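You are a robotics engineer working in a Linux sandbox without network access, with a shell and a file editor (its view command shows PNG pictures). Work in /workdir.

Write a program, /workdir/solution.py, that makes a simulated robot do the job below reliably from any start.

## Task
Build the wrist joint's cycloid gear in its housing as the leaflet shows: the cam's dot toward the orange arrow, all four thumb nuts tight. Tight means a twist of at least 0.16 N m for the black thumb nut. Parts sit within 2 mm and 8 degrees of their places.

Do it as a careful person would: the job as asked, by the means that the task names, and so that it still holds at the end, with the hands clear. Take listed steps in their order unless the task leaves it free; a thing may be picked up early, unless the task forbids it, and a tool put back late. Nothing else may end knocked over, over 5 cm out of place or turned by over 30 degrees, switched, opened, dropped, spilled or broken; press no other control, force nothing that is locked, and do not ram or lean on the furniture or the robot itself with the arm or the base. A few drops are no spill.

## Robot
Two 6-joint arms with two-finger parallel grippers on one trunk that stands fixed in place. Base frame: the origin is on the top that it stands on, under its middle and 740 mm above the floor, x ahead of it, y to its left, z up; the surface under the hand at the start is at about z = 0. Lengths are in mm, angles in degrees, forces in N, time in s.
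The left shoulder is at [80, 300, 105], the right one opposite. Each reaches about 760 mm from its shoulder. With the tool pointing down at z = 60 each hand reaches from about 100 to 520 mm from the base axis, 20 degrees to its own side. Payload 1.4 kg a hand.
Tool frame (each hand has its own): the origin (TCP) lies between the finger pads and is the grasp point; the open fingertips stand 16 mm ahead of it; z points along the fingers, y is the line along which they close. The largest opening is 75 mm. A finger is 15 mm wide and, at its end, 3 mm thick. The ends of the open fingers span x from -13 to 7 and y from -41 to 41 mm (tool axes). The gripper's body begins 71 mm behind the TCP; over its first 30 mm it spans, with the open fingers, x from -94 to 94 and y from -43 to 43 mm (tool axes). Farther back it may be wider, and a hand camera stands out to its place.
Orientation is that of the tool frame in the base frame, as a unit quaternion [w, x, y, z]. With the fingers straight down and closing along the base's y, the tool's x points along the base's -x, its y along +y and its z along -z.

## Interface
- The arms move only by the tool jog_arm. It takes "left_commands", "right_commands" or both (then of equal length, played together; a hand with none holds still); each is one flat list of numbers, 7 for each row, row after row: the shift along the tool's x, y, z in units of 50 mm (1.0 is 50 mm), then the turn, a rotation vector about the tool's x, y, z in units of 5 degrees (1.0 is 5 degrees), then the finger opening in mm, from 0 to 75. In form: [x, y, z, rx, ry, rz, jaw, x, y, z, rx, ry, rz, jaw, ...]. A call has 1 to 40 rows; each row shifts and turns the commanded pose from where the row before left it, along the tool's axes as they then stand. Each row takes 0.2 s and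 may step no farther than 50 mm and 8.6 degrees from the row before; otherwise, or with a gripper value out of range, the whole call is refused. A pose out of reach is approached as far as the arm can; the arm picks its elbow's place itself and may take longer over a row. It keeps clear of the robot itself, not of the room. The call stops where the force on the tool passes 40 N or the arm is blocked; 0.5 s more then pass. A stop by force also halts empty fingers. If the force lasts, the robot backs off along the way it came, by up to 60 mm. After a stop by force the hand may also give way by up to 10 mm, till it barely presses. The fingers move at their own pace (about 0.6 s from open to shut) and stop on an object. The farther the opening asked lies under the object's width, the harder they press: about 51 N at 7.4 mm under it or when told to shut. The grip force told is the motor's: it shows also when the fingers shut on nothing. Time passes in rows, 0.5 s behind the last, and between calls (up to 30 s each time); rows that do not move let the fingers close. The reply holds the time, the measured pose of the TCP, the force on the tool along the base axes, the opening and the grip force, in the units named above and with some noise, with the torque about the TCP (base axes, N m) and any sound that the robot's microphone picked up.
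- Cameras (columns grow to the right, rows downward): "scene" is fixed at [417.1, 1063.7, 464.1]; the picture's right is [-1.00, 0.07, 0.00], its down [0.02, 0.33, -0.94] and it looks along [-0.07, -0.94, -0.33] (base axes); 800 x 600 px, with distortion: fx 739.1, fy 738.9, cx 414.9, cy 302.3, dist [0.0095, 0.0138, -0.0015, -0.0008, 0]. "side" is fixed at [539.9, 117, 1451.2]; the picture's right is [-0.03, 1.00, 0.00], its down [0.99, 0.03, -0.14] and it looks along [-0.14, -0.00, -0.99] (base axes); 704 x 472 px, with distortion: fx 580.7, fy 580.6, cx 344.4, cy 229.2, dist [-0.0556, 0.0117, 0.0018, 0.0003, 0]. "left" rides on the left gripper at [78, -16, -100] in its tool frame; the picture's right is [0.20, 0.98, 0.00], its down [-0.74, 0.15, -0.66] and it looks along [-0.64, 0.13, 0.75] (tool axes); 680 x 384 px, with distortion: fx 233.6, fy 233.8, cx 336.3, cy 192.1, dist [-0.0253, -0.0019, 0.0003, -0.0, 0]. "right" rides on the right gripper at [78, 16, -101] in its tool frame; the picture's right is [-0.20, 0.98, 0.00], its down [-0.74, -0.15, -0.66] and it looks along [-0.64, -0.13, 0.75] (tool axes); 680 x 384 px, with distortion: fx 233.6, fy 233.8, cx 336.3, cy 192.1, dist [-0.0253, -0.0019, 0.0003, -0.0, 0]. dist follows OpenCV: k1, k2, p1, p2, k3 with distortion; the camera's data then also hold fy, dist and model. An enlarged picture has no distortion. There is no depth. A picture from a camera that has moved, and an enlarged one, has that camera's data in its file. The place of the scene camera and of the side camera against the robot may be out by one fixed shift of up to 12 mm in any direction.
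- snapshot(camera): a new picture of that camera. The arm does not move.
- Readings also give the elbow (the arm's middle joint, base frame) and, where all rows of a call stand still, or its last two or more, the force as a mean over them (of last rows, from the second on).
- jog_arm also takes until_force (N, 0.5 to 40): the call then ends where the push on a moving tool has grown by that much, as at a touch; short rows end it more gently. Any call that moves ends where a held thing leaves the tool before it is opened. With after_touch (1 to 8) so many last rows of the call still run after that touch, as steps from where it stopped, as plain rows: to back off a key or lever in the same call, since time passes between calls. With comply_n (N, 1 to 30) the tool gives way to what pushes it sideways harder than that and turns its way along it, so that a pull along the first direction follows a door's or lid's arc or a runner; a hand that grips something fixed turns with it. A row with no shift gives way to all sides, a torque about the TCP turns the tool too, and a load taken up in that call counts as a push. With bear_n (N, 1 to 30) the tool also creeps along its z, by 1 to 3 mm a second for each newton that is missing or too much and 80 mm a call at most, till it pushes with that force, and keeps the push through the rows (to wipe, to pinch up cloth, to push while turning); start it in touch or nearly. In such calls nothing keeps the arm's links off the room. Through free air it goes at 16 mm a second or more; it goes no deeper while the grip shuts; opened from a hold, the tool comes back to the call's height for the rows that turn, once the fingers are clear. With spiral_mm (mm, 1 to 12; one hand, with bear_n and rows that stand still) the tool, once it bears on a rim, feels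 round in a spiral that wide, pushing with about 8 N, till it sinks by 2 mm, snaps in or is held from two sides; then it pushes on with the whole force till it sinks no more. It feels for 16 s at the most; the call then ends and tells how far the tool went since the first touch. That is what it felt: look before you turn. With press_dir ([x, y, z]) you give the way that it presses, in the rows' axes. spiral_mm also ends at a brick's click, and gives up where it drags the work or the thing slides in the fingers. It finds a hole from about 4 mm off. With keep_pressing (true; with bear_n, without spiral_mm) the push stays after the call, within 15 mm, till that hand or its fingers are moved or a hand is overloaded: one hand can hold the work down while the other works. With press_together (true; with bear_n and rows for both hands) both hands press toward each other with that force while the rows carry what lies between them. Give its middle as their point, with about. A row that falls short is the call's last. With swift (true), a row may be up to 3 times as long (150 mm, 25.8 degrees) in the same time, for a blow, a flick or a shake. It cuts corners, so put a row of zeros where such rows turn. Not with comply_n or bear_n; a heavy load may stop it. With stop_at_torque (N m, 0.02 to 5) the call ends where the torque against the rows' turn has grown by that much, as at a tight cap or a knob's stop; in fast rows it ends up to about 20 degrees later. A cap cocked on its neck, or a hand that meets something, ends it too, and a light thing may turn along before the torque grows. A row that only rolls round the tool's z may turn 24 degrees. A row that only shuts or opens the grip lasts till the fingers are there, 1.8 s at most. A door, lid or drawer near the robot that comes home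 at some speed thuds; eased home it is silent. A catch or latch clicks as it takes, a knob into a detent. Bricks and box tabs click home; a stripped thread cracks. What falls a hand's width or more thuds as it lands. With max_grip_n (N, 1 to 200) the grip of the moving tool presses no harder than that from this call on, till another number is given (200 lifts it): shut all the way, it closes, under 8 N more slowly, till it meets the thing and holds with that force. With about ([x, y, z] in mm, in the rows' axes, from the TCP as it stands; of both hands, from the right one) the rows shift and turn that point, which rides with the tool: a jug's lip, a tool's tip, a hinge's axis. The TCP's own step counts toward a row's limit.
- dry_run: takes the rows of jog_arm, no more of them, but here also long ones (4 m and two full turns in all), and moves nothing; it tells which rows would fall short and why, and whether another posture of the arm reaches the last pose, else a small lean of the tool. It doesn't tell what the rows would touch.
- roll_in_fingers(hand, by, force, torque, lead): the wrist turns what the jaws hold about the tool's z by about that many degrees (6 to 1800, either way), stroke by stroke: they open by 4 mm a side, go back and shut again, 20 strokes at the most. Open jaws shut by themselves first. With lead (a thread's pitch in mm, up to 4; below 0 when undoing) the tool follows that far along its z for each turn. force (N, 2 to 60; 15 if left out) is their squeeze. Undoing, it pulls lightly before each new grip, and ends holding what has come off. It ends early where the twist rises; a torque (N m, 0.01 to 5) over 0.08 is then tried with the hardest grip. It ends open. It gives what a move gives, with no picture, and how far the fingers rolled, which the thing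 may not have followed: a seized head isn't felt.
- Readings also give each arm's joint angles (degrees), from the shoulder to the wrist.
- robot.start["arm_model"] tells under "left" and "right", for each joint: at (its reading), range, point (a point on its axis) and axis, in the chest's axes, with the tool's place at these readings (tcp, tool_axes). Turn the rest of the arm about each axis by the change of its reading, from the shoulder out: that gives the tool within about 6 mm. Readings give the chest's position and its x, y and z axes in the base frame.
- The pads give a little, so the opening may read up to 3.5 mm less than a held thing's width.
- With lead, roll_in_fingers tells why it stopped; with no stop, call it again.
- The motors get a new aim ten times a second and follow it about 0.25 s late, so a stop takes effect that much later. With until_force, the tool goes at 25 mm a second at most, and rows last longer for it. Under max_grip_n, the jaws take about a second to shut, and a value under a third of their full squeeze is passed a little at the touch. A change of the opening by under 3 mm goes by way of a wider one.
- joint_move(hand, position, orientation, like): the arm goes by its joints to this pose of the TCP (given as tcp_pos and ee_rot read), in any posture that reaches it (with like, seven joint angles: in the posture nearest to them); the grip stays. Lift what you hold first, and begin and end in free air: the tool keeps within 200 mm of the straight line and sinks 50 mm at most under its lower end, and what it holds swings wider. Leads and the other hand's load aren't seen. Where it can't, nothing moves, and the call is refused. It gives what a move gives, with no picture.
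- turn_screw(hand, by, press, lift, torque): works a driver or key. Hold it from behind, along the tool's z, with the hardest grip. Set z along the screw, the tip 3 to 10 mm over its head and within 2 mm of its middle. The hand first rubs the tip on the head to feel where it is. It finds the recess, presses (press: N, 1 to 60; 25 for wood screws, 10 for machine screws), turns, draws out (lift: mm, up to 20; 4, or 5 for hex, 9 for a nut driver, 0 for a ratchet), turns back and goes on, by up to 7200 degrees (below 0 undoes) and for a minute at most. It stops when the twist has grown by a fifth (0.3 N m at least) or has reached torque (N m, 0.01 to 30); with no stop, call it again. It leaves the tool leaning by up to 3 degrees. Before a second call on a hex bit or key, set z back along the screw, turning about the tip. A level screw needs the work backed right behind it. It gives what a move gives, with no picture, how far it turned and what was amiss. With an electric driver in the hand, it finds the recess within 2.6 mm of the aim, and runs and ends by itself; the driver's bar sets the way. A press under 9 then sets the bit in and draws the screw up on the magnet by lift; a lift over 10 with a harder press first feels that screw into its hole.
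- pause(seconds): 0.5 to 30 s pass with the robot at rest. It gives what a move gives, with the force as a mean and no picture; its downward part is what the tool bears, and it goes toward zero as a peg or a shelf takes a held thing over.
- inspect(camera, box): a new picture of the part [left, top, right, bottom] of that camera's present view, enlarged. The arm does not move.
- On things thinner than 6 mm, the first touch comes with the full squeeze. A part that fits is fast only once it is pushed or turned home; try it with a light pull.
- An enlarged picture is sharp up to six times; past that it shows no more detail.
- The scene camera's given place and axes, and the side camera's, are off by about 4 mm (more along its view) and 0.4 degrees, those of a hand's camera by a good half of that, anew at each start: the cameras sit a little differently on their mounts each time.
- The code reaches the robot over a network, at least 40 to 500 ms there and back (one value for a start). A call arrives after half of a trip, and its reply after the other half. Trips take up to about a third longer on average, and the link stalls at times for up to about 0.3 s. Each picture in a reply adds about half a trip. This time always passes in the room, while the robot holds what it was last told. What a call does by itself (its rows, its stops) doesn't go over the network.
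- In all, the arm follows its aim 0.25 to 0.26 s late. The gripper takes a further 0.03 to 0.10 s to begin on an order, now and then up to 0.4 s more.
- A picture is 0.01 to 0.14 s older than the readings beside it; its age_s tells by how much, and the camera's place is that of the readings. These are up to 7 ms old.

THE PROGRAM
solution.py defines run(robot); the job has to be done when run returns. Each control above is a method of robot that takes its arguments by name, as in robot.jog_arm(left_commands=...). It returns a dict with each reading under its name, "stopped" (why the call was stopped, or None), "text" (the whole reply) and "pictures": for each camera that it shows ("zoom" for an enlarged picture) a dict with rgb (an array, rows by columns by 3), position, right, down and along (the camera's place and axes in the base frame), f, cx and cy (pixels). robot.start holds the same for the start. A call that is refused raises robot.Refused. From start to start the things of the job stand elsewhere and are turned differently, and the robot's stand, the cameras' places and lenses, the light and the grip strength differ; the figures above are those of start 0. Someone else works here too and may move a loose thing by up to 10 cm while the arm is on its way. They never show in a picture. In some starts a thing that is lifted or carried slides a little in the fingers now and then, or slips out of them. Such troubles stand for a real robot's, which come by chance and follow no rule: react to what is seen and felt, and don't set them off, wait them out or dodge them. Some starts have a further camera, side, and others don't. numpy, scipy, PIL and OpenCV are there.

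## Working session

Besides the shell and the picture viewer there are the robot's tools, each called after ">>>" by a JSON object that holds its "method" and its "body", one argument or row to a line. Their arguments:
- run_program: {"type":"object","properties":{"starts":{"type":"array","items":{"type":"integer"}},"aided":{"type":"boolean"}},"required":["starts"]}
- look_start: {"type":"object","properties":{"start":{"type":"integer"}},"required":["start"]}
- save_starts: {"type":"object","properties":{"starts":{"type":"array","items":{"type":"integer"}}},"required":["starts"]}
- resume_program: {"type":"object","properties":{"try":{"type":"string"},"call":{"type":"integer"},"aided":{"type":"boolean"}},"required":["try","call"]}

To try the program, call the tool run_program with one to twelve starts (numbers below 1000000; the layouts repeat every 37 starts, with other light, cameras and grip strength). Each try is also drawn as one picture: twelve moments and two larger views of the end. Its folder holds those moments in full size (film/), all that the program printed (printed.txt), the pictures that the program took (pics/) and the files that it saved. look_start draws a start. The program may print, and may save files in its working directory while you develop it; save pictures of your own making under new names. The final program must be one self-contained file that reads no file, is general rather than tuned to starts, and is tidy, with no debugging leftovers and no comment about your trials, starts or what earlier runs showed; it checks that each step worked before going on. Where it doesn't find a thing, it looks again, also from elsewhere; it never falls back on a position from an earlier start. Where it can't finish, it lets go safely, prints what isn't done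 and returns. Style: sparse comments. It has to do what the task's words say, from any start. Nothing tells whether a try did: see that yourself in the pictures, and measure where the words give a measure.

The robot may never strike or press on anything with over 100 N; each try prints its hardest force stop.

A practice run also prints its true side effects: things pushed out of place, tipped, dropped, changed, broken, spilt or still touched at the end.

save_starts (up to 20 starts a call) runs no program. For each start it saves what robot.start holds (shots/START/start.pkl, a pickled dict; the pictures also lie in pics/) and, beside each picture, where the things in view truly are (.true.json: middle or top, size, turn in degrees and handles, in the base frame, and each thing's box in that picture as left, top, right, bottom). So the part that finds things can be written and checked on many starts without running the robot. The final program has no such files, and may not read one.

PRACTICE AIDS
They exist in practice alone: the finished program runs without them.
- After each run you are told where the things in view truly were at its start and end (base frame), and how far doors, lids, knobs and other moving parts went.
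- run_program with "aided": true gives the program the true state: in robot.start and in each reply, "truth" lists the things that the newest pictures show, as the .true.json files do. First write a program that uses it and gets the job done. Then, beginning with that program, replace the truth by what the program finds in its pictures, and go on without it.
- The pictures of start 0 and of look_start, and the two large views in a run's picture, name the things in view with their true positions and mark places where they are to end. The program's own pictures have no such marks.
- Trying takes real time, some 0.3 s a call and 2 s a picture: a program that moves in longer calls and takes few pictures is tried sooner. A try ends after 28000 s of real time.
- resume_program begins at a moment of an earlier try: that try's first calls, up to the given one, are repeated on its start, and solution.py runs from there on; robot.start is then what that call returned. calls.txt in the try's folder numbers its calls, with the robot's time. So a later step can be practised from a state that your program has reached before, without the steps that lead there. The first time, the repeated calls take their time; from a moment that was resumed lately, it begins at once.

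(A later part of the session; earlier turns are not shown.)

```bash
cd /workdir; cat mod/70_eyes.py
```

```text
# ---------------------------------------------------------------- getting about and looking

# Spots of the table in the housing's frame; a row of them runs close along each edge of its plate.
TABLE_CELLS = np.array([(x, y, -PLATE_HEIGHT) for x in range(-660, 661, 22) for y in range(-462, 353, 22)])


def cage(pose, radius, height):
    """Points round an upright cylinder."""
    return apply(pose, np.c_[np.tile(ring_of(8, radius), (2, 1)), np.repeat([0, height], 8)])


def tilted(pose, angle):
    return [pose @ spin(0, a * angle) @ spin(1, b * angle) for a in (0, -1, 1) for b in (0, -1, 1)]


def merit(fit):
    return fit.quality * fit.count / (fit.count + 15)


def best_fit(picture, shape, guesses, spread, reach, others=(), expected=None):
    fits = [refine([picture], shape, pose, spread, reach, others, expected) for _, pose in guesses]
    return max(fits, key=merit, default=Fit(np.eye(4)))


def fit_resting(picture, kind, spot, tilt, span, others):
    """The best fit of a part that rests on the table at this tilt, up to span from the spot."""
    lying = 0 < tilt < np.pi
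    turns = np.arange(0, 360 / kind.folds, 90 if lying else min(12, 130 / kind.radius)) if kind.folds else [0]
    poses = [kind.resting(spot, tilt, heading * DEG, turn * DEG)
             for heading in (range(0, 360, 15) if lying else [0]) for turn in turns]
    fits = [Fit(np.eye(4))]
    for _, pose in scan(picture, kind.shape, poses, span, others, size=50 + kind.radius * 1.5, keep=2)[:6 if lying else 4]:
        ray = kind.middle(pose) - picture.place[:3, 3]
        pose = shift(*-ray * kind.lowest(pose) / ray[2]) @ pose
        vertical = np.outer(pose[2, :3], pose[2, :3])
        sway = (0.06 if lying else 0.006) ** 2 * np.eye(3) + 0.02 * (vertical + np.outer(UP, UP))
        doubt = block_diag(sway, 64 * np.eye(3) - 60 * vertical)
        fits.append(refine([picture], kind.shape, pose, doubt, 1 + kind.radius / 25, others))
    fit = max(fits, key=merit)
    axis = fit.pose[:3, 2]
    level = kind.resting((0, 0), tilt, np.arctan2(axis[1], axis[0]) if lying else 0.0)
    level = level @ spin(2, yaw_of(inv(level) @ fit.pose))
    fit.pose = shift(*kind.middle(fit.pose) - kind.middle(level)) @ level
    return fit


def climb(picture, shape, guesses, span, others):
    """Improves guesses by trying ever smaller turns of them and steps along the line of sight."""
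    for step in (1.0, 1.0, 0.6, 0.35):
        better = []
        for _, pose in guesses:
            toward = unit(pose[:3, 3] - picture.place[:3, 3])
            poses = [pose] + [shift(*toward * way * 9 * step) @ pose for way in (-1, 1)]
            poses += [pose @ spin(axis, way * 3 * DEG * step) for axis in range(3) for way in (-1, 1)]
            better.append(scan(picture, shape, poses, span * step, others, size=110 / step ** 0.6)[:1])
        guesses = sum(better, [])
    return guesses


def fit_fallen(picture, kind, middle, span, others):
    """The best fit of a part that may lie in any way, with its middle up to span from the line of sight to a point."""
    step = 20 if kind.radius < 20 else 14
    most = {ROLLER: 90, BEARING: 90, DISC: 45, COVER: 45}.get(kind, 180)
    turns = np.arange(0, 360 / kind.folds, 90 if kind is CAM else 1000 / (kind.radius + 40)) if kind.folds else [0]
    poses = [upright(*middle, heading) @ spin(1, tilt) @ upright(0, 0, -kind.height / 2, turn * DEG - heading)
             for tilt in np.linspace(0, most, round(most / step) + 1) * DEG
             for heading in np.linspace(0, 2 * np.pi, int(360 * np.sin(tilt) / step) + 1, endpoint=False) for turn in turns]
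    guesses = scan(picture, kind.shape, poses, span, others, size=50 + kind.radius)[:10]
    guesses = climb(picture, kind.shape, guesses, 2 + kind.radius / 8, others)
    return best_fit(picture, kind.shape, guesses, [0.15, 0.15, 0.15, 6, 6, 6], 1 + kind.radius / 25, others)


def well_seen(picture, kind, fit):
    return fit.count > 0.45 * len(kind.shape.edges(apply(inv(fit.pose), picture.place[:3, 3]))[0])


class Scout:
    """Moves the arms through free air, calibrates them and keeps the map of the room."""

    def __init__(self, robot):
        self.arms = [Arm(robot, name) for name in ("left", "right")]
        self.room = Room(self.arms)
        self.rng = np.random.default_rng(0)
        self.cells = TABLE_CELLS
        self.looks = np.zeros(len(self.cells))
        self.bare = np.zeros(len(self.cells), bool)
        self.dismissed = []
        self.fallen = []

    def go(self, arm, q, berth=22.0):
        for other in self.arms:
            if other is not arm and abs(other.aimed() - other.rest).max() > DEG:
                other.move(self.room.route(other, other.rest, 25.0, self.rng))
        arm.move(self.room.route(arm, q, berth, self.rng))

    def viewpoints(self, arm, count, berth, lowest=100.0):
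        """Random postures in free air with the camera looking down."""
        low, high = np.array([[-125, -45, 60, 35, -30, -110], [125, 60, 135, 84, 30, 110]]) * DEG
        q = self.rng.uniform(low, high, (count, 6))
        tools, cameras = arm.tool(q), arm.camera(q)
        fine = (tools[:, 2, 3] > lowest) & (tools[:, 2, 3] < 300) & (cameras[:, 2, 2] < -0.4) & (tools[:, 0, 3] > -30)
        fine[fine] = arm.strain(q[fine]) == 0
        return q[fine], lambda some: self.room.clearance(arm, some, 75, enough=berth + 1) >= berth

    def in_view(self, arm, q, points, jaw=75, screens=()):
        """For each posture, which points the camera has in its picture, clear of the hand and the screens."""
        back, eyes = inv(arm.tool(q)), arm.camera(q)[:, :3, 3]
        local = points @ back[:, :3, :3].swapaxes(1, 2) + back[:, None, :3, 3]
        seen = apply(inv(arm.mount()), local)
        shown = arm.lens.inside(arm.lens.pixels(seen), 12) & (seen[..., 2] > 50)
        for shape, pose in [(hand_shape(jaw), np.eye(4))] + [arm.cargo()] * bool(arm.load):
            shown[shown] = ~shape.hides(apply(inv(pose), local[shown]), apply(inv(pose), arm.mount()[:3, 3]))
        for shape, pose in screens:
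            eye, point = np.nonzero(shown)
            shown[shown] = ~shape.hides(apply(inv(pose), points)[point], apply(inv(pose), eyes)[eye])
        return shown

    def vantage(self, arm, tool, points, screens, share):
        """The nearest posture, with the tool turned as given, from which that share of the points shows."""
        steps = np.array([(0, 0, z) for z in (0, 35, 80)]
                         + [(*step, z) for far in (25, 50, 90) for step in ring_of(8, far) for z in (0, 35, 80)])
        steps = steps[np.argsort(norm(steps, axis=1))]
        best = (-np.inf, arm.joints(tool))
        for step, q in zip(steps, arm.joints(shift(*steps.T) @ tool, 2 * DEG)):
            score = share - 0.002 * norm(step)
            if score <= best[0]:
                break
            if np.isnan(q).any() or (step.any() and self.room.clearance(arm, q, arm.jaw, arm.cargo())[0] < 7):
                continue
            score -= max(share - self.in_view(arm, q[None], points, arm.jaw, screens).mean(), 0)
            score -= 0.1 * max(arm.strain(q) - arm.strain(best[1]), 0)
            best = max(best, (score, q), key=lambda option: option[0])
        return best[1]

    def take_outlook(self, points, screens, spent=()):
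        """Brings the arm that has the best close view of points near the housing there; spent are places to avoid."""
        options = []
        for arm in self.arms:
            q, clear = self.viewpoints(arm, 9000, 22.0)
            q = q[norm(arm.camera(q)[:, :3, 3] - points.mean(0), axis=1) < 340]
            eyes = arm.camera(q)[:, :3, 3]
            score = 8 * self.in_view(arm, q, points, arm.jaw, screens).mean(1) - 0.3 * norm(q - arm.q, axis=1)
            score += 3 * self.in_view(arm, q, cage(self.room.housing, 60, 30), arm.jaw).mean(1)
            rays = eyes - points.mean(0)
            score += 2 * unit(rays)[:, 2] - norm(rays, axis=1) / 90
            for eye in spent:
                score -= 4 * np.exp(-(norm(eyes - eye, axis=1) / 110) ** 2)
            order = np.argsort(-score)[:80]
            options += [(score[k], arm, q[k]) for k in order[clear(q[order])][:1]] if len(q) else []
        if not options:
            raise Trouble("there is no view of the housing")
        _, arm, q = max(options, key=lambda option: option[0])
        self.go(arm, q)
        return arm

    # ---- the housing

    def fit_housing(self, arm, guess, span):
        """Finds the housing in an enlarged picture, up to span from the guess."""
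        picture = arm.zoom(cage(guess @ shift(z=-12), 85 + 0.6 * span, 62))
        toward = unit(guess[:3, 3] - picture.place[:3, 3])
        others = POLE + [(t.kind.shape, t.pose) for t in self.room.built()]
        poses = [guess]
        if span > 20:
            poses = [shift(*toward * far) @ pose @ spin(2, yaw * DEG)
                     for far in (0, -14, 14, -28, 28) for pose in tilted(guess, 5 * DEG) for yaw in (0, -5, 5)]
        guesses = climb(picture, HOUSING, scan(picture, HOUSING, poses, span, others)[:4], 8, others)
        fit = best_fit(picture, HOUSING, guesses, [0.1, 0.1, 0.1, 30, 30, 30], 3, others)
        log("housing", arm.name, fit.quality, fit.count, step_of(inv(guess) @ fit.pose) / [DEG, DEG, DEG, 1, 1, 1], show("housing", picture, (HOUSING, fit.pose, others)))  #dev
        return fit if fit.quality > 0.55 and fit.count > 200 else None

    def find_housing(self):
        for inward, lean in ((20, 0), (40, 0), (5, 0), (30, 15), (55, 10)):
            for arm in self.arms:
                self.go(arm, READY + np.array([-inward * arm.side, 0, 0, -lean, 0, 0]) * DEG)
                for _, guess in housing_guesses(arm.snapshot())[:2]:
                    fit = self.fit_housing(arm, guess, 35)
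                    if fit and norm(apply(fit.pose, [51.5, 0, 0]) - apply(guess, [51.5, 0, 0])) < 75:
                        self.room.housing = upright(*fit.pose[:2, 3], PLATE_HEIGHT, yaw_of(fit.pose))
                        self.take_in(arm, fit)
                        return arm
        raise Trouble("the housing was not found")

    def look_at_housing(self, arm, guess, doubt=1.0):
        """Where the housing shows from here; that takes up what the calibration leaves."""
        closed = bool(self.room.built(COVER))
        shape = CLOSED_HOUSING if closed else HOUSING
        others = [(t.kind.shape, t.pose) for t in self.room.built() if t.kind is NUT or not closed]
        if arm.load:
            others.append((arm.load.kind.shape, arm.held_pose()))
        picture = arm.zoom(cage(guess @ shift(z=-12), 80, 62))
        guesses = scan(picture, shape, [guess], 5 * doubt, others, size=200) + [(0, guess)]
        fit = best_fit(picture, shape, guesses, np.array([0.008, 0.008, 0.008, 2, 2, 2]) * doubt, 1.5, others, guess)
        log("  look", fit.quality, fit.count, step_of(inv(guess) @ fit.pose) / [DEG, DEG, DEG, 1, 1, 1], show("look", picture, (shape, fit.pose, others)))  #dev
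        return fit.pose if fit.quality > 0.55 and fit.count > 30 else guess

    def take_in(self, arm, fit):
        """Learns from a sighting, then moves the room's frame so that the arms' feet are where they belong."""
        arm.learn(fit, self.room.housing)
        known = [a for a in self.arms if a.sightings]
        for _ in range(3):
            rows, gaps = [], []
            for a in known:
                x, y, _ = a.true_foot()
                rows += [[1, 0, -y], [0, 1, x], [0, 0, 300]]
                gaps += [x - a.foot[0], y - a.foot[1], 300 * a.error[0]]
            x, y, yaw = -np.linalg.lstsq(np.array(rows), np.array(gaps), rcond=None)[0]
            self.room.housing = upright(x, y, 0, yaw) @ self.room.housing
            for a in known:
                a.error[6:9] = apply(upright(x, y, 0, yaw), a.foot + a.error[6:9]) - a.foot
                a.error[0] += yaw
                a.calibrate(self.room.housing)

    def find_fingertips(self, arm):
        tool = arm.tool()
        picture = arm.zoom(apply(tool, [(x, y, z) for x, z in ((16, 20), (-30, -12)) for y in (-52, 52)]))
        picture.hand = None
        guesses = scan(picture, FINGERTIPS, [tool @ shift(z=z) for z in (0, -3, 3)], 8, size=300)
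        fit = best_fit(picture, FINGERTIPS, guesses, [0.006, 0.006, 0.006, 2.5, 2.5, 2.5], 1.2, expected=tool)
        log("tips", arm.name, fit.quality, (inv(tool) @ fit.pose)[:3, 3], show("tips", picture, (FINGERTIPS, fit.pose)))  #dev
        if fit.quality > 0.75:
            arm.fingertips = (inv(picture.place) @ fit.pose)[:3, 3]

    def telling_view(self, arm):
        """The posture from which a look at the housing tells most about the arm's errors."""
        housing = self.room.housing
        q, clear = self.viewpoints(arm, 12000, 35.0 if len(arm.sightings) > 2 else 50.0, 125.0)
        eyes = arm.camera(q)[:, :3, 3] - housing[:3, 3]
        q = q[(norm(eyes, axis=1) < 430) & (unit(eyes)[:, 2] > 0.45)]
        q = q[self.in_view(arm, q, cage(housing, 72, 25)).mean(1) > 0.85][:250]
        q = q[clear(q)] if len(q) else q
        if len(q) == 0:
            raise Trouble(f"the {arm.name} camera has no view of the housing")
        seen = inv(arm.camera(q)) @ housing
        J = []
        for step in np.diag(arm.DOUBT):
            gaps = inv(housing) @ arm.camera(q, arm.error + 0.01 * step) @ seen
            J.append(np.c_[Rotation.from_matrix(gaps[:, :3, :3]).as_rotvec() / (0.2 * DEG), gaps[:, :3, 3] / 0.7] * 100)
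        J = np.stack(J, -1)
        gain = np.linalg.slogdet(arm.certainty + J.swapaxes(1, 2) @ J)[1] * bool(arm.sightings)
        return q[(gain - 0.5 * norm(q - arm.q, axis=1) + self.rng.normal(0, 0.1, len(q))).argmax()]

    def calibrate(self, arm):
        """Gives the wide pictures taken on the way, each with the joint angles it was taken at."""
        views = []
        for _ in range(14):
            if len(arm.sightings) >= 6:
                log("calib", arm.name, arm.error[:6] / DEG, arm.error[6:9], arm.error[9:12] / DEG, arm.error[12:], "chi", arm.chi)  #dev
                return views
            try:
                self.go(arm, self.telling_view(arm), 35.0)
            except Trouble:
                continue
            if arm.fingertips is None:
                self.find_fingertips(arm)
            span = (60, 35, 25, 16)[len(arm.sightings)] if len(arm.sightings) < 4 else 10
            fit = self.fit_housing(arm, self.room.housing, span)
            if fit:
                self.take_in(arm, fit)
                views.append((arm, arm.q, arm.snapshot()))
        raise Trouble(f"the {arm.name} arm could not be calibrated")

    def find_leaflet(self, views):
        pictures = []
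        for arm, q, picture in views:
            picture.place = arm.camera(q)
            pictures.append(picture)
        others = [(HOUSING_BULK, self.room.housing), *POLE]
        usual = self.room.housing @ LEAFLET_PLACE

        def match(pose):
            total = 0.0
            for picture in pictures:
                _, uv, normals = outline(picture, LEAFLET, pose, others)
                bins = np.rint(np.arctan2(normals[:, 1], normals[:, 0]) / np.pi * 12).astype(int) % 12
                u, v = np.rint(uv / 2 - 0.25).astype(int).T
                total += sum(picture.edge_maps(0.5)[b][y, x] - 0.15 for b, x, y in zip(bins, u, v))
            return total

        pose = usual
        for steps in ([shift(0, y) for y in range(-36, 37, 4)], [shift(x) for x in range(-100, 101, 4)]) * 2:
            pose = max((pose @ step for step in steps), key=match)
        fit = refine(pictures, LEAFLET, pose, [0.01, 0.01, 0.02, 10, 10, 5], 5, others)
        log("leaflet", fit.quality, fit.count, step_of(inv(usual) @ fit.pose) / [DEG, DEG, DEG, 1, 1, 1], show("leaf", pictures[-1], (LEAFLET, fit.pose, others)))  #dev
        if fit.quality > 0.4:
            self.room.leaflet = fit.pose

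    def set_up(self):
        for arm in self.arms:
            arm.move([READY + [-10 * DEG * arm.side, 0, 0, 0, 0, 0], arm.rest])
        first = self.find_housing()
        self.find_leaflet(self.calibrate(first) + self.calibrate(self.arms[first is self.arms[0]]))
        self.cells = apply(self.room.housing, TABLE_CELLS)

    # ---- loose parts

    def identify(self, arm, kinds, spot, span, but=None, fallen=True):
        """Looks closely at a spot of the table; gives the kind and pose of the part that is there."""
        radius, height = max(kind.radius for kind in kinds), max(kind.height for kind in kinds)
        picture = arm.zoom(cage(shift(*spot[:2]), radius + span + 3, height))
        others = self.room.screens(arm, but)
        best = (0.7, None, None)
        for tilt, kind in sorted(((tilt, kind) for kind in kinds for tilt in (0, *kind.lies)), key=lambda pair: pair[0]):
            if tilt and (best[0] > 0.93 or not fallen):
                break
            fit = fit_resting(picture, kind, spot, tilt * DEG, span, others)
            log("  ident", kind.name, tilt, fit.quality, fit.count, fit.pose[:3, 3], yaw_of(fit.pose) / DEG, show(kind.name + "_%d" % tilt, picture, (kind.shape, fit.pose, others)))  #dev
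            if fit.quality - 0.04 * bool(tilt) > best[0] and well_seen(picture, kind, fit):
                if but or stands_out(picture, arm.tone, kind, fit.pose, others):
                    best = (fit.quality, kind, fit.pose)
        return best[1:]

    def notice(self, arm):
        """Takes a wide picture and brings the map up to date with it."""
        picture, room = arm.snapshot(), self.room
        arm.tone = table_tone(picture)
        masks = colours(picture, arm.tone)
        gear = [(HOUSING_BULK, room.housing)] + [(t.kind.shape, t.pose) for t in room.built(COVER) + room.built(FLANGE)]
        grid = pixel_grid(picture, 4)
        spots = picture.on_level(grid.reshape(-1, 2), 6)
        eye = picture.place[:3, 3]
        near = (norm(spots - eye, axis=1) < min(620, 3.2 * eye[2])) & (spots[:, 0] > -220)

        def unhidden_by(screens, margin):
            mask = near.copy()
            mask[near] = unhidden(picture, spots[near], screens)
            mask = cv2.erode(mask.reshape(grid.shape[:2]).astype("u1"), np.ones((margin, margin), "u1"))
            return cv2.resize(mask, (picture.width, picture.height), interpolation=cv2.INTER_NEAREST) > 0

        def share(mask, points):
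            uv = np.rint(picture.project(points)).astype(int)
            shown = picture.inside(uv, 4) & (apply(inv(picture.place), points)[..., 2] > 20)
            return shown & mask[uv[..., 1].clip(0, picture.height - 1), uv[..., 0].clip(0, picture.width - 1)]

        clear = unhidden_by(room.screens(arm, HOUSING, parts=False), 3)
        free, up_to_gear = clear & unhidden_by(gear, 3), clear & unhidden_by(gear, 1)
        self.looks += share(clear, self.cells + 8 * UP) & unhidden(picture, self.cells + 8 * UP, gear)
        self.bare |= share(free & masks["table"], self.cells[:, None] + np.c_[ring_of(4, 9), [0, 16, 0, 16]]).all(1)
        for thing in room.loose():
            kind = thing.kind
            points = np.vstack([cage(thing.pose, kind.radius * part, kind.height * 0.9) for part in (0.3, 0.6, 0.85)])
            if thing.on_table() and share(free & masks["table"], points).mean() > 0.85:
                self.lose(thing)
        for colour in ("gold", "orange", "blue", "red", "black", "white"):
            kinds = [kind for kind in KINDS if kind.colour == colour and len(room.built(kind)) < len(kind.seats)]
            for centre, area, rim in patches(masks[colour] & (up_to_gear if colour in ("gold", "red") else free)):
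                for kind in kinds[:1]:
                    spot = picture.on_level([centre], min(kind.height / 2, 9))[0]
                    ray = apply(inv(picture.place), spot)
                    size = area * ray[2] ** 3 / norm(ray) / picture.f ** 2 / (np.pi * kind.radius ** 2)
                    if 0.07 < size < 3.5 and (masks["table"] & rim).sum() > 0.4 * (free & rim).sum():
                        self.examine(arm, kinds, spot)

    def examine(self, arm, kinds, spot):
        """Looks closely at a patch of colour, unless it is a known part or has twice turned out to be none."""
        colour = kinds[0].colour
        known = any(norm((t.middle() - spot)[:2]) < t.kind.radius * 0.9 + 7 for t in self.room.loose())
        if known or sum(c == colour and norm(s - spot) < 20 for c, s in self.dismissed) > 1:
            return
        fallen = any(kind in self.missing() for kind in kinds)
        kind, pose = self.identify(arm, kinds, spot, 8 + kinds[0].radius * 0.6, fallen=fallen)
        log("blob", colour, spot, kind and kind.name)  #dev
        if kind:
            self.enter(kind, pose)
        else:
            self.dismissed.append((colour, spot))

    def enter(self, kind, pose):
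        """Puts a part on the map, in the stead of any that was thought to be there."""
        room = self.room
        for thing in room.loose():
            if norm((thing.middle() - kind.middle(pose))[:2]) < max(kind.radius, thing.kind.radius) * 0.65 + 4:
                room.things.remove(thing)
        room.things.append(Thing(kind, shift(z=-kind.lowest(pose)) @ pose))

    def lose(self, thing):
        """Takes a part off the map, and with it what was known of the table round it."""
        log("LOST", thing.kind.name, thing.pose[:3, 3])  #dev
        self.room.things.remove(thing)
        if not thing.on_table() and norm((thing.middle() - self.room.housing[:3, 3])[:2]) < 150:
            self.fallen.append(thing.kind)
        away = norm((self.cells - thing.middle())[:, :2], axis=1)
        self.looks[away < 260] = self.looks[away < 260].clip(None, 0)
        self.looks[away < 130] = -1
        self.bare[away < 260] = False
        self.dismissed = [(colour, spot) for colour, spot in self.dismissed if colour != thing.kind.colour]

    def missing(self):
        return [kind for kind in KINDS if sum(t.kind is kind for t in self.room.things) < len(kind.seats)]

    def survey(self, done, views):
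        """Looks over the table from new places till done() holds."""
        room = self.room
        screens = [(HOUSING_BULK, room.housing)] + [f[:2] for f in room.fixtures()]
        screens += [(t.kind.shape, t.pose) for t in room.built(COVER)]
        worth = np.exp(-((TABLE_CELLS[:, :2] / (520, 330)) ** 4).sum(1)) * (1 + 4 * (abs(TABLE_CELLS[:, :2]).max(1) < 90))
        worth *= np.min([norm(self.cells - arm.foot, axis=1) for arm in self.arms], 0) < 780
        for shape, pose in screens:
            worth[distance_to(shape, apply(inv(pose), self.cells + UP)) < 0] = 0
        for _ in range(views):
            if done():
                return
            wanted = worth * 0.15 ** self.looks
            cells, counts = np.unique(self.rng.choice(len(wanted), 250, p=wanted / wanted.sum()), return_counts=True)
            points, options = self.cells[cells] + 8 * UP, []
            for arm in self.arms:
                q, clear = self.viewpoints(arm, 2500, 26.0)
                eyes = arm.camera(q)[:, :3, 3]
                near = norm(points - eyes[:, None], axis=-1) < 2.6 * eyes[:, 2:].clip(0, 210)
                gain = (near & self.in_view(arm, q, points, 75, screens)) @ counts / (4 + norm(q - arm.q, axis=1))
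                order = np.argsort(-gain)[:60]
                options += [(gain[k], arm, q[k]) for k in order[clear(q[order])][:1]]
            _, arm, q = max(options, key=lambda option: option[0], default=(0, arm, arm.rest))
            try:
                self.go(arm, q)
            except Trouble:
                continue
            self.notice(arm)
            log("survey", arm.name, q / DEG, [k.name for k in self.missing()])  #dev
```

```bash
cd /workdir; grep -n "" runs/023_start55/log.txt | awk '$2>1000' | grep -v "ident\|blob\|settle" | cut -c1-200 | cut -d: -f2- | head -150; cat runs/023_start55/printed.txt | tail -20; ls runs/023_start55 | grep -v ov_
```

```text
Mishap: no thumb nut can be got at.
Mishap: no thumb nut can be got at.
Mishap: no thumb nut can be got at.
Stopping: it did not work in several tries.
Not done: 1 x thumb nut not set in, 4 x thumb nut not tight.
bearing.state
calls.txt
cam.state
cover.state
disc.state
film
film.png
flange.state
log.txt
pics
printed.txt
rec.pkl
roller.state
solution.py
survey.state
```

```bash
cd /workdir; awk '/STATE cover/{f=1} f' runs/023_start55/log.txt | grep -v "blob\|settle\|steer\|ident thumb nut \(46\|90\|180\)" | cut -c1-170 | awk '$1<1225' | head -150
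```

```text
 731.1  152 STATE cover
 731.1  152 PLAN thumb nut 0 1.55 True 10.0
 734.6  153   ident thumb nut 0 1.0 64 [ 386.26 -264.82   -0.21] 0.0 261
 734.6  153 sight thumb nut right  q [  7.45   2.36 114.78  43.1    0.14  -0.71] moved [ 0.    0.   -0.    1.1  -2.22 -0.21] lag [-0.    0.16  0.15 -0.19  0.    0.03]
 740.6  153   at [1.89 0.89 1.5 ] lag [ 0.07 -0.01  0.1   0.03 -0.11  0.2 ]
 741.6  153   width 21.5 [1.9  1.   1.59]
 744.6  153   hold thumb nut 1.0 55 [-0.51 -0.03  0.66] [ 0.01 -0.31 -0.  ] 262
 747.4  153 set thumb nut 0 right q [31.56 33.6  54.56 72.7  -0.21 -1.41] cost 0.0 aside [ 1.16 -1.58  1.06]
 747.4  153   hold thumb nut 0.96 54 [-0.53 -0.03  0.67] [ 0.01 -0.35 -0.01] 263
 747.4  154   look 0.82 205 [ 0.59  0.16  0.25 -2.56 -1.51 -2.54] 264
 747.4  154   miss [-0.05  0.34 -0.47  2.52 -3.14 26.54] lag [ 0.3   0.25 -0.1  -0.    0.3  -0.  ]
 750.4  154   hold thumb nut 1.0 54 [-0.54 -0.02  0.7 ] [-0.   -0.38 -0.  ] 265
 750.4  154   look 0.78 216 [-0.01  0.05 -0.03  0.13  0.24  0.18] 266
 750.4  154   miss [-0.18  0.32 -0.03 -0.99  0.13 13.64] lag [ 0.24 -0.72  0.46 -0.61  0.08 -0.11]
 753.7  154   hold thumb nut 0.96 54 [-0.48 -0.04  0.65] [ 0.   -0.35 -0.01] 267
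 753.7  154   look 0.79 211 [-0.04  0.12 -0.07  0.52  0.53  0.33] 268
 753.7  154   miss [ 0.01  0.21 -0.16 -2.15  0.88  8.23] lag [ 0.17 -0.46  0.44 -0.57  0.03  0.02]
 757.1  155   hold thumb nut 1.0 54 [-0.5  -0.04  0.67] [ 0.02 -0.34 -0.01] 269
 757.1  155   look 0.75 208 [-0.02  0.13 -0.17  1.01  0.1   0.02] 270
 757.1  155   miss [ 0.04 -0.16  0.19 -0.08  1.04  8.43] lag [ 0.15  0.12 -0.18  0.21  0.11 -0.01]
 759.5  155     push -3.85 [ 0.07 -0.64  0.1   1.04  0.76  6.6 ] [1.2 0.1 5.1]
 759.5  155 STUCK thumb nut (0, 0)
 760.5  155   hold thumb nut 0.96 54 [-0.5  -0.04  0.68] [ 0.03 -0.32 -0.01] 271
 760.5  155   look 0.79 206 [-0.06  0.07 -0.14  1.47  0.11 -0.21] 272
 760.5  155   miss [ 0.01  0.03  0.12 -0.19  0.93  6.88] lag [-0.03  0.48  0.31 -0.02  0.06  0.07]
 764.0  155   hold thumb nut 0.96 56 [ 0.27  0.11 -0.23] [-0.39  1.94  0.04] 273
 764.0  156   look 0.78 210 [-0.1   0.11 -0.19  1.83 -0.05 -0.01] 274
 764.0  156   miss [-0.45  2.72  0.01 -2.83  0.58  7.42] lag [-0.11  0.24  0.14 -0.09 -0.01 -0.15]
 767.4  156   hold thumb nut 0.95 56 [ 0.32  0.07 -0.3 ] [-0.36  1.94  0.01] 275
 767.4  156   look 0.77 214 [ 0.01  0.08 -0.17  1.48  0.84  0.32] 276
 767.4  156   miss [ 0.04  0.85 -0.05 -3.07 -0.77  5.14] lag [ 0.04 -0.79  0.15 -1.17  0.05 -0.04]
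 770.8  156   hold thumb nut 0.98 57 [0.1  0.03 0.03] [-0.31  1.73  0.  ] 277
 770.8  156   look 0.78 212 [ 0.02  0.05 -0.13  0.95  0.56  0.37] 278
 770.8  156   miss [ 0.06 -0.98 -0.05  2.69 -0.77  9.5 ] lag [ 0.11 -0.25  0.   -0.02  0.03  0.09]
 774.1  157   hold thumb nut 0.98 57 [ 0.14  0.02 -0.01] [-0.31  1.72 -0.  ] 279
 774.1  157   look 0.8 208 [-0.07  0.09 -0.04  0.19  0.62  0.18] 280
 774.1  157   miss [-0.23 -0.06 -0.08 -0.25 -0.69  8.25] lag [ 0.18  0.07  0.18 -0.22 -0.04  0.08]
 776.3  157     push -3.85 [-0.06 -0.87 -0.16  0.96 -1.14  6.96] [ 1.1 -0.4  5.4]
 776.3  157 STUCK thumb nut (0, 0)
 777.5  157   hold thumb nut 0.95 58 [ 0.19  0.01 -0.07] [-0.34  1.88 -0.  ] 281
 777.5  157   look 0.76 208 [-0.09  0.15  0.02 -0.24  0.66 -0.2 ] 282
 777.5  157   miss [-0.22  0.03  0.18  1.01 -0.48  7.5 ] lag [ 0.23  0.91  0.01  0.02 -0.28  0.31]
 780.9  157   hold thumb nut 0.95 58 [ 0.19  0.01 -0.07] [-0.34  1.88 -0.  ] 283
 780.9  158   look 0.78 208 [-0.07  0.19  0.   -0.24  0.63 -0.03] 284
 780.9  158   miss [-0.13 -0.03  0.07  1.01 -0.29  7.48] lag [ 0.21  0.21  0.86  0.05 -0.65  0.44]
 784.2  158   hold thumb nut 0.95 58 [ 0.2   0.01 -0.07] [-0.35  1.9  -0.  ] 285
 784.2  158   look 0.76 208 [-0.03  0.23 -0.04 -0.29  0.54  0.16] 286
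 784.2  158   miss [ 0.05 -0.1  -0.01  0.59  0.28  7.51] lag [ 0.15  0.05  0.83  0.74 -0.85  0.26]
 786.4  158     push -3.85 [ 0.21 -1.39 -0.03  1.63  0.23  7.16] [0.4 0.  6. ]
 786.4  158 STUCK thumb nut (1, 0)
 787.5  158   hold thumb nut 0.93 58 [ 0.18 -0.   -0.04] [-0.33  1.85 -0.01] 287
 787.5  158   look 0.77 208 [-0.13  0.21 -0.03 -0.28  0.54 -0.2 ] 288
 787.5  158   miss [ 0.15  0.16 -0.09 -1.68  0.23  7.45] lag [ 0.17  1.01  0.51  1.22 -0.73  0.11]
 790.9  159   hold thumb nut 0.91 58 [ 0.15 -0.01  0.  ] [-0.3   1.76 -0.01] 289
 790.9  159   look 0.78 208 [-0.08  0.18 -0.   -0.4   0.36  0.07] 290
 790.9  159   miss [ 0.16  0.26 -0.05 -1.68  0.28  7.43] lag [ 0.24  0.53  1.17 -0.01 -0.31  0.07]
 793.4  159   hold thumb nut 0.91 58 [ 0.26  0.04 -0.15] [-0.36  1.97  0.  ] 291
 793.4  159   look 0.77 208 [-0.05  0.15  0.04 -0.15  0.42  0.03] 292
 793.4  159   miss [ 0.06  0.56  0.06 -1.86  0.33  7.52] lag [ 0.36  0.35  1.3  -0.47 -0.03  0.07]
 796.8  159   hold thumb nut 0.93 58 [ 0.15 -0.01  0.02] [-0.31  1.77 -0.01] 293
 796.8  160   look 0.77 209 [-0.07  0.15 -0.05 -0.03  0.63 -0.29] 294
 796.8  160   miss [-0.03 -0.01  0.19 -1.63  0.43  7.42] lag [ 0.25  0.67  0.49 -0.23 -0.39 -0.  ]
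 800.3  160   hold thumb nut 0.95 58 [ 0.22  0.01 -0.06] [-0.36  2.   -0.  ] 295
 800.3  160   look 0.8 208 [-0.03  0.15 -0.1   0.58  0.56 -0.38] 296
 800.3  160   miss [-0.1   0.54  0.13 -1.63  0.57  7.46] lag [ 0.09  0.47  0.71 -0.86 -0.39  0.28]
 803.0  161   hold thumb nut 0.93 58 [ 0.22  0.   -0.05] [-0.33  1.9  -0.01] 297
 803.0  161   look 0.78 208 [-0.    0.11 -0.17  1.19  0.66 -0.03] 298
 805.4  161     push -3.85 [ 0.32 -0.83 -0.04 -0.36  0.79  6.95] [-1.4 -1.1  8.9]
 805.4  161 STUCK thumb nut (-1, 0)
 806.5  161   hold thumb nut 0.91 58 [ 0.2  -0.01 -0.  ] [-0.33  1.91 -0.01] 299
 806.5  161   look 0.77 208 [-0.09  0.09 -0.19  1.6   0.42 -0.58] 300
 806.5  161   miss [ 0.31  0.03  0.04 -0.17  1.77  7.46] lag [ 0.12  1.43  0.4  -0.81  0.28 -0.1 ]
 809.8  161   hold thumb nut 0.91 58 [ 0.2 -0.   0. ] [-0.34  1.93 -0.01] 301
 809.8  162   look 0.79 208 [-0.12 -0.   -0.25  2.17  0.1  -0.6 ] 302
 809.8  162   miss [0.19 0.13 0.1  0.01 1.7  7.48] lag [-0.04  1.01  0.77 -0.85  0.52 -0.32]
 813.3  162   hold thumb nut 0.95 58 [ 0.21  0.   -0.01] [-0.36  2.02 -0.01] 303
 813.3  162   look 0.76 207 [-0.14 -0.02 -0.3   2.58  0.02 -0.69] 304
 813.3  162   miss [0.3  0.12 0.1  0.16 1.52 7.55] lag [-0.28  0.76  0.87 -0.47  0.98 -0.37]
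 816.6  162   hold thumb nut 0.95 58 [0.14 0.   0.1 ] [-0.32  1.82 -0.01] 305
 816.6  163   look 0.77 206 [-0.16 -0.05 -0.3   2.74  0.17 -0.46] 306
 816.6  163   miss [ 0.14 -0.62 -0.01  0.86  0.23  7.46] lag [-0.14  0.77  0.59  0.45  1.31 -0.37]
 818.9  163     push -3.85 [-0.03 -1.04 -0.    1.53  0.22  7.16] [-0.6  0.9  6.5]
 818.9  163 STUCK thumb nut (0, 1)
 819.9  163   SLID [ 0.32 -1.87 -0.35  0.15 -0.05 -0.86]
 819.9  163   hold thumb nut 1.0 54 [0. 0. 0.] [ 0. -0. -0.] 307
 819.9  163   look 0.76 206 [-0.2  -0.05 -0.28  2.64 -0.25 -0.89] 308
 819.9  163   miss [ 0.22 -1.87 -0.43  2.13 -2.    6.83] lag [-0.11  1.13  1.12  0.32  1.08 -0.25]
 823.6  164   hold thumb nut 0.98 54 [-0.01 -0.01  0.02] [-0.05 -0.   -0.  ] 309
 823.6  164   look 0.76 206 [-0.15 -0.01 -0.14  1.71 -0.39 -0.58] 310
 823.6  164   miss [-0.28 -0.16 -0.35  2.21 -2.15  6.7 ] lag [-0.04  0.37  1.58  1.09  0.63 -0.37]
 827.0  164   hold thumb nut 0.94 54 [-0.01 -0.01  0.02] [-0.04 -0.01 -0.  ] 311
 827.0  164   look 0.77 217 [-0.17  0.08  0.02  0.26 -0.12 -0.21] 312
 827.0  164   miss [-0.45  0.6  -0.26 -2.98 -2.57  5.76] lag [0.1  0.55 0.53 1.88 0.17 0.21]
 830.4  164   hold thumb nut 0.93 58 [ 0.66  0.11 -0.75] [-0.46  2.17  0.04] 313
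 830.4  165   look 0.76 217 [-0.05  0.21  0.   -0.38  0.26  0.44] 314
 830.4  165   miss [-0.86  3.22 -0.14 -3.67 -1.24  3.87] lag [ 0.2  -0.62  0.34  0.83 -0.24 -0.03]
 833.8  165   SLID [ 0.27 -1.99  1.21  0.3   0.45 -0.6 ]
 833.8  165   hold thumb nut 0.98 55 [0. 0. 0.] [-0.  0. -0.] 315
 833.8  165   look 0.79 215 [-0.05  0.11 -0.1   0.46  0.76  0.3 ] 316
 833.8  165   miss [ 0.41 -2.18  1.26 -0.91  0.98  8.98] lag [ 0.12 -0.21  0.38 -0.38 -0.06  0.21]
 836.7  165     push -3.85 [ 0.34 -0.92  0.25  0.67  0.52  6.11] [ 0.4 -0.3  4.2]
 838.1  165     push -4.5 [ 0.31 -1.06  0.28  0.68  0.65  5.91] [-1.6 -1.1  2.8]
 838.1  165 STUCK thumb nut (0, -1)
 839.2  165   hold thumb nut 0.98 55 [ 0.09  0.01 -0.09] [-0.06  0.01  0.01] 317
 839.2  166   look 0.78 205 [-0.08  0.06 -0.14  1.32  0.44  0.03] 318
 839.2  166   miss [-0.02  0.26 -0.07  1.43  2.15  6.73] lag [-0.01  0.64 -0.01 -0.02  0.14  0.17]
 842.6  166   hold thumb nut 0.91 57 [ 0.63  0.07 -0.71] [-0.3   1.96  0.03] 319
 842.6  166   look 0.81 209 [-0.07  0.12 -0.21  1.89  0.15  0.18] 320
 842.6  166   miss [-0.39  2.64 -0.09 -1.63 -0.48  4.61] lag [-0.01 -0.74  0.95 -0.59 -0.05 -0.17]
 845.2  166   hold thumb nut 0.91 57 [ 0.58  0.06 -0.65] [-0.29  1.85  0.02] 321
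 845.2  166   look 0.78 215 [-0.04  0.1  -0.24  1.62  0.37  0.43] 322
 845.2  166   miss [-0.06  0.1   0.1  -1.09 -0.55  6.89] lag [ 0.   -0.55  0.4  -0.47 -0.11 -0.01]
 846.9  167   hold thumb nut 0.91 57 [ 0.44  0.04 -0.47] [-0.25  1.59  0.01] 323
 846.9  167   look 0.78 214 [-0.02  0.07 -0.15  1.27  0.67  0.26] 324
 846.9  167   miss [-0.01 -0.25  0.06 -0.43 -0.57  7.71] lag [-0.04 -0.44  0.18 -0.32 -0.15  0.1 ]
 849.1  167     push -3.85 [ 0.1  -0.47  0.03  0.34 -0.17  1.11] [2.4 1.3 3.6]
 850.3  167     push -4.5 [ 0.1  -0.47  0.03  0.39 -0.53  0.91] [-0.4  0.5  1.3]
 850.3  167 SEATED thumb nut 6 [-1.58 -0.68  0.91]
 854.4  167   look 0.8 173 [-0.02  0.01  0.07 -0.3  -0.33 -0.6 ] 325
 854.4  167   misfit thumb nut 0.98 64 326
 854.4  167 SITS thumb nut [ 0.04 -0.8   0.   -0.94 -0.43 -0.09]
 854.4  168 PLAN thumb nut 1 0.75 True 10.0
 859.0  168   ident thumb nut 0 0.4 92 [ 632.04 -130.91   -0.21] -0.0 327
 859.0  168   ident thumb nut 0 0.92 66 [ 768.23 -141.11   -3.1 ] -0.0 328
 859.0  169   ident thumb nut 0 1.0 64 [ 484.95 -377.04   -1.62] 0.0 329
 859.0  169 sight thumb nut right  q [-8.89 33.88 71.56 62.34  0.77  2.74] moved [ 0.    0.   -0.   -1.08 -5.15 -1.62] lag [-0.04  0.12  0.65 -0.21  0.39  0.06]
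 866.1  169   at [ 0.12 -0.52  0.3 ] lag [-0.2   0.21  0.13  0.06 -0.38 -0.12]
 867.2  169   width 21.7 [-0.04  0.13  0.52]
 870.2  169   hold thumb nut 0.93 43 [ 0.18 -0.09  0.71] [0.33 1.99 0.02] 330
 874.2  169 set thumb nut 1 right q [44.29 10.99 85.89 69.    0.23  1.48] cost 0.0 aside [2.43 0.16 1.03]
 874.2  169   hold thumb nut 0.9 42 [ 0.16 -0.01  0.66] [0.3  1.96 0.01] 331
 874.2  170   look 0.66 316 [-0.06  0.16  0.14 -3.07  0.85 -0.52] 332
 874.2  170   miss [ 0.2  -0.27 -0.62 -0.57 -4.02 24.39] lag [ 0.48 -0.11  0.36 -0.12  0.42 -0.08]
 876.9  170   hold thumb nut 0.93 43 [0.15 0.13 0.57] [ 0.3   1.98 -0.  ] 333
 876.9  170   look 0.7 313 [-0.06  0.11 -0.15  0.6   0.08  0.05] 334
 876.9  170   miss [-0.36  0.25  0.37 -1.41  0.57 13.21] lag [ 0.22 -0.12  0.   -0.11 -0.3   0.26]
 879.5  170   hold thumb nut 0.95 43 [0.23 0.07 0.64] [0.32 2.15 0.  ] 335
 879.5  170   look 0.73 313 [ 0.13  0.41 -0.1   0.92 -0.36  0.44] 336
 879.5  170   miss [-0.24  0.61 -0.08 -0.29  0.93  7.8 ] lag [ 0.11 -0.21  0.35 -0.37 -0.42  0.22]
 881.7  170     push -3.85 [-0.06 -1.01  0.04  1.42  1.13  6.57] [ 0.  -0.1  8. ]
 881.7  170 STUCK thumb nut (0, 0)
 882.8  171   hold thumb nut 0.91 43 [0.22 0.03 0.64] [0.33 2.14 0.  ] 337
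 882.8  171   look 0.71 304 [ 0.11  0.37 -0.12  1.73 -0.31  0.19] 338
 882.8  171   miss [ 0.44 -0.5   0.06  0.34  1.25  6.92] lag [0.13 0.93 0.04 0.2  0.18 0.17]
 886.2  171   hold thumb nut 0.88 43 [0.32 0.01 0.46] [0.35 2.15 0.01] 339
 886.2  171   look 0.69 298 [ 0.04  0.2  -0.21  2.22 -0.32  0.21] 340
 886.2  171   miss [ 0.34  0.22 -0.01 -0.3   0.45  7.22] lag [0.03 0.19 0.34 0.21 0.77 0.04]
 888.4  171     push -3.85 [-0.06 -1.11 -0.12  0.6   0.15  6.88] [-0.8  0.5  6.6]
 888.4  171 STUCK thumb nut (0, 0)
 889.5  171   hold thumb nut 0.91 44 [0.25 0.1  0.52] [ 0.33  2.14 -0.  ] 341
```

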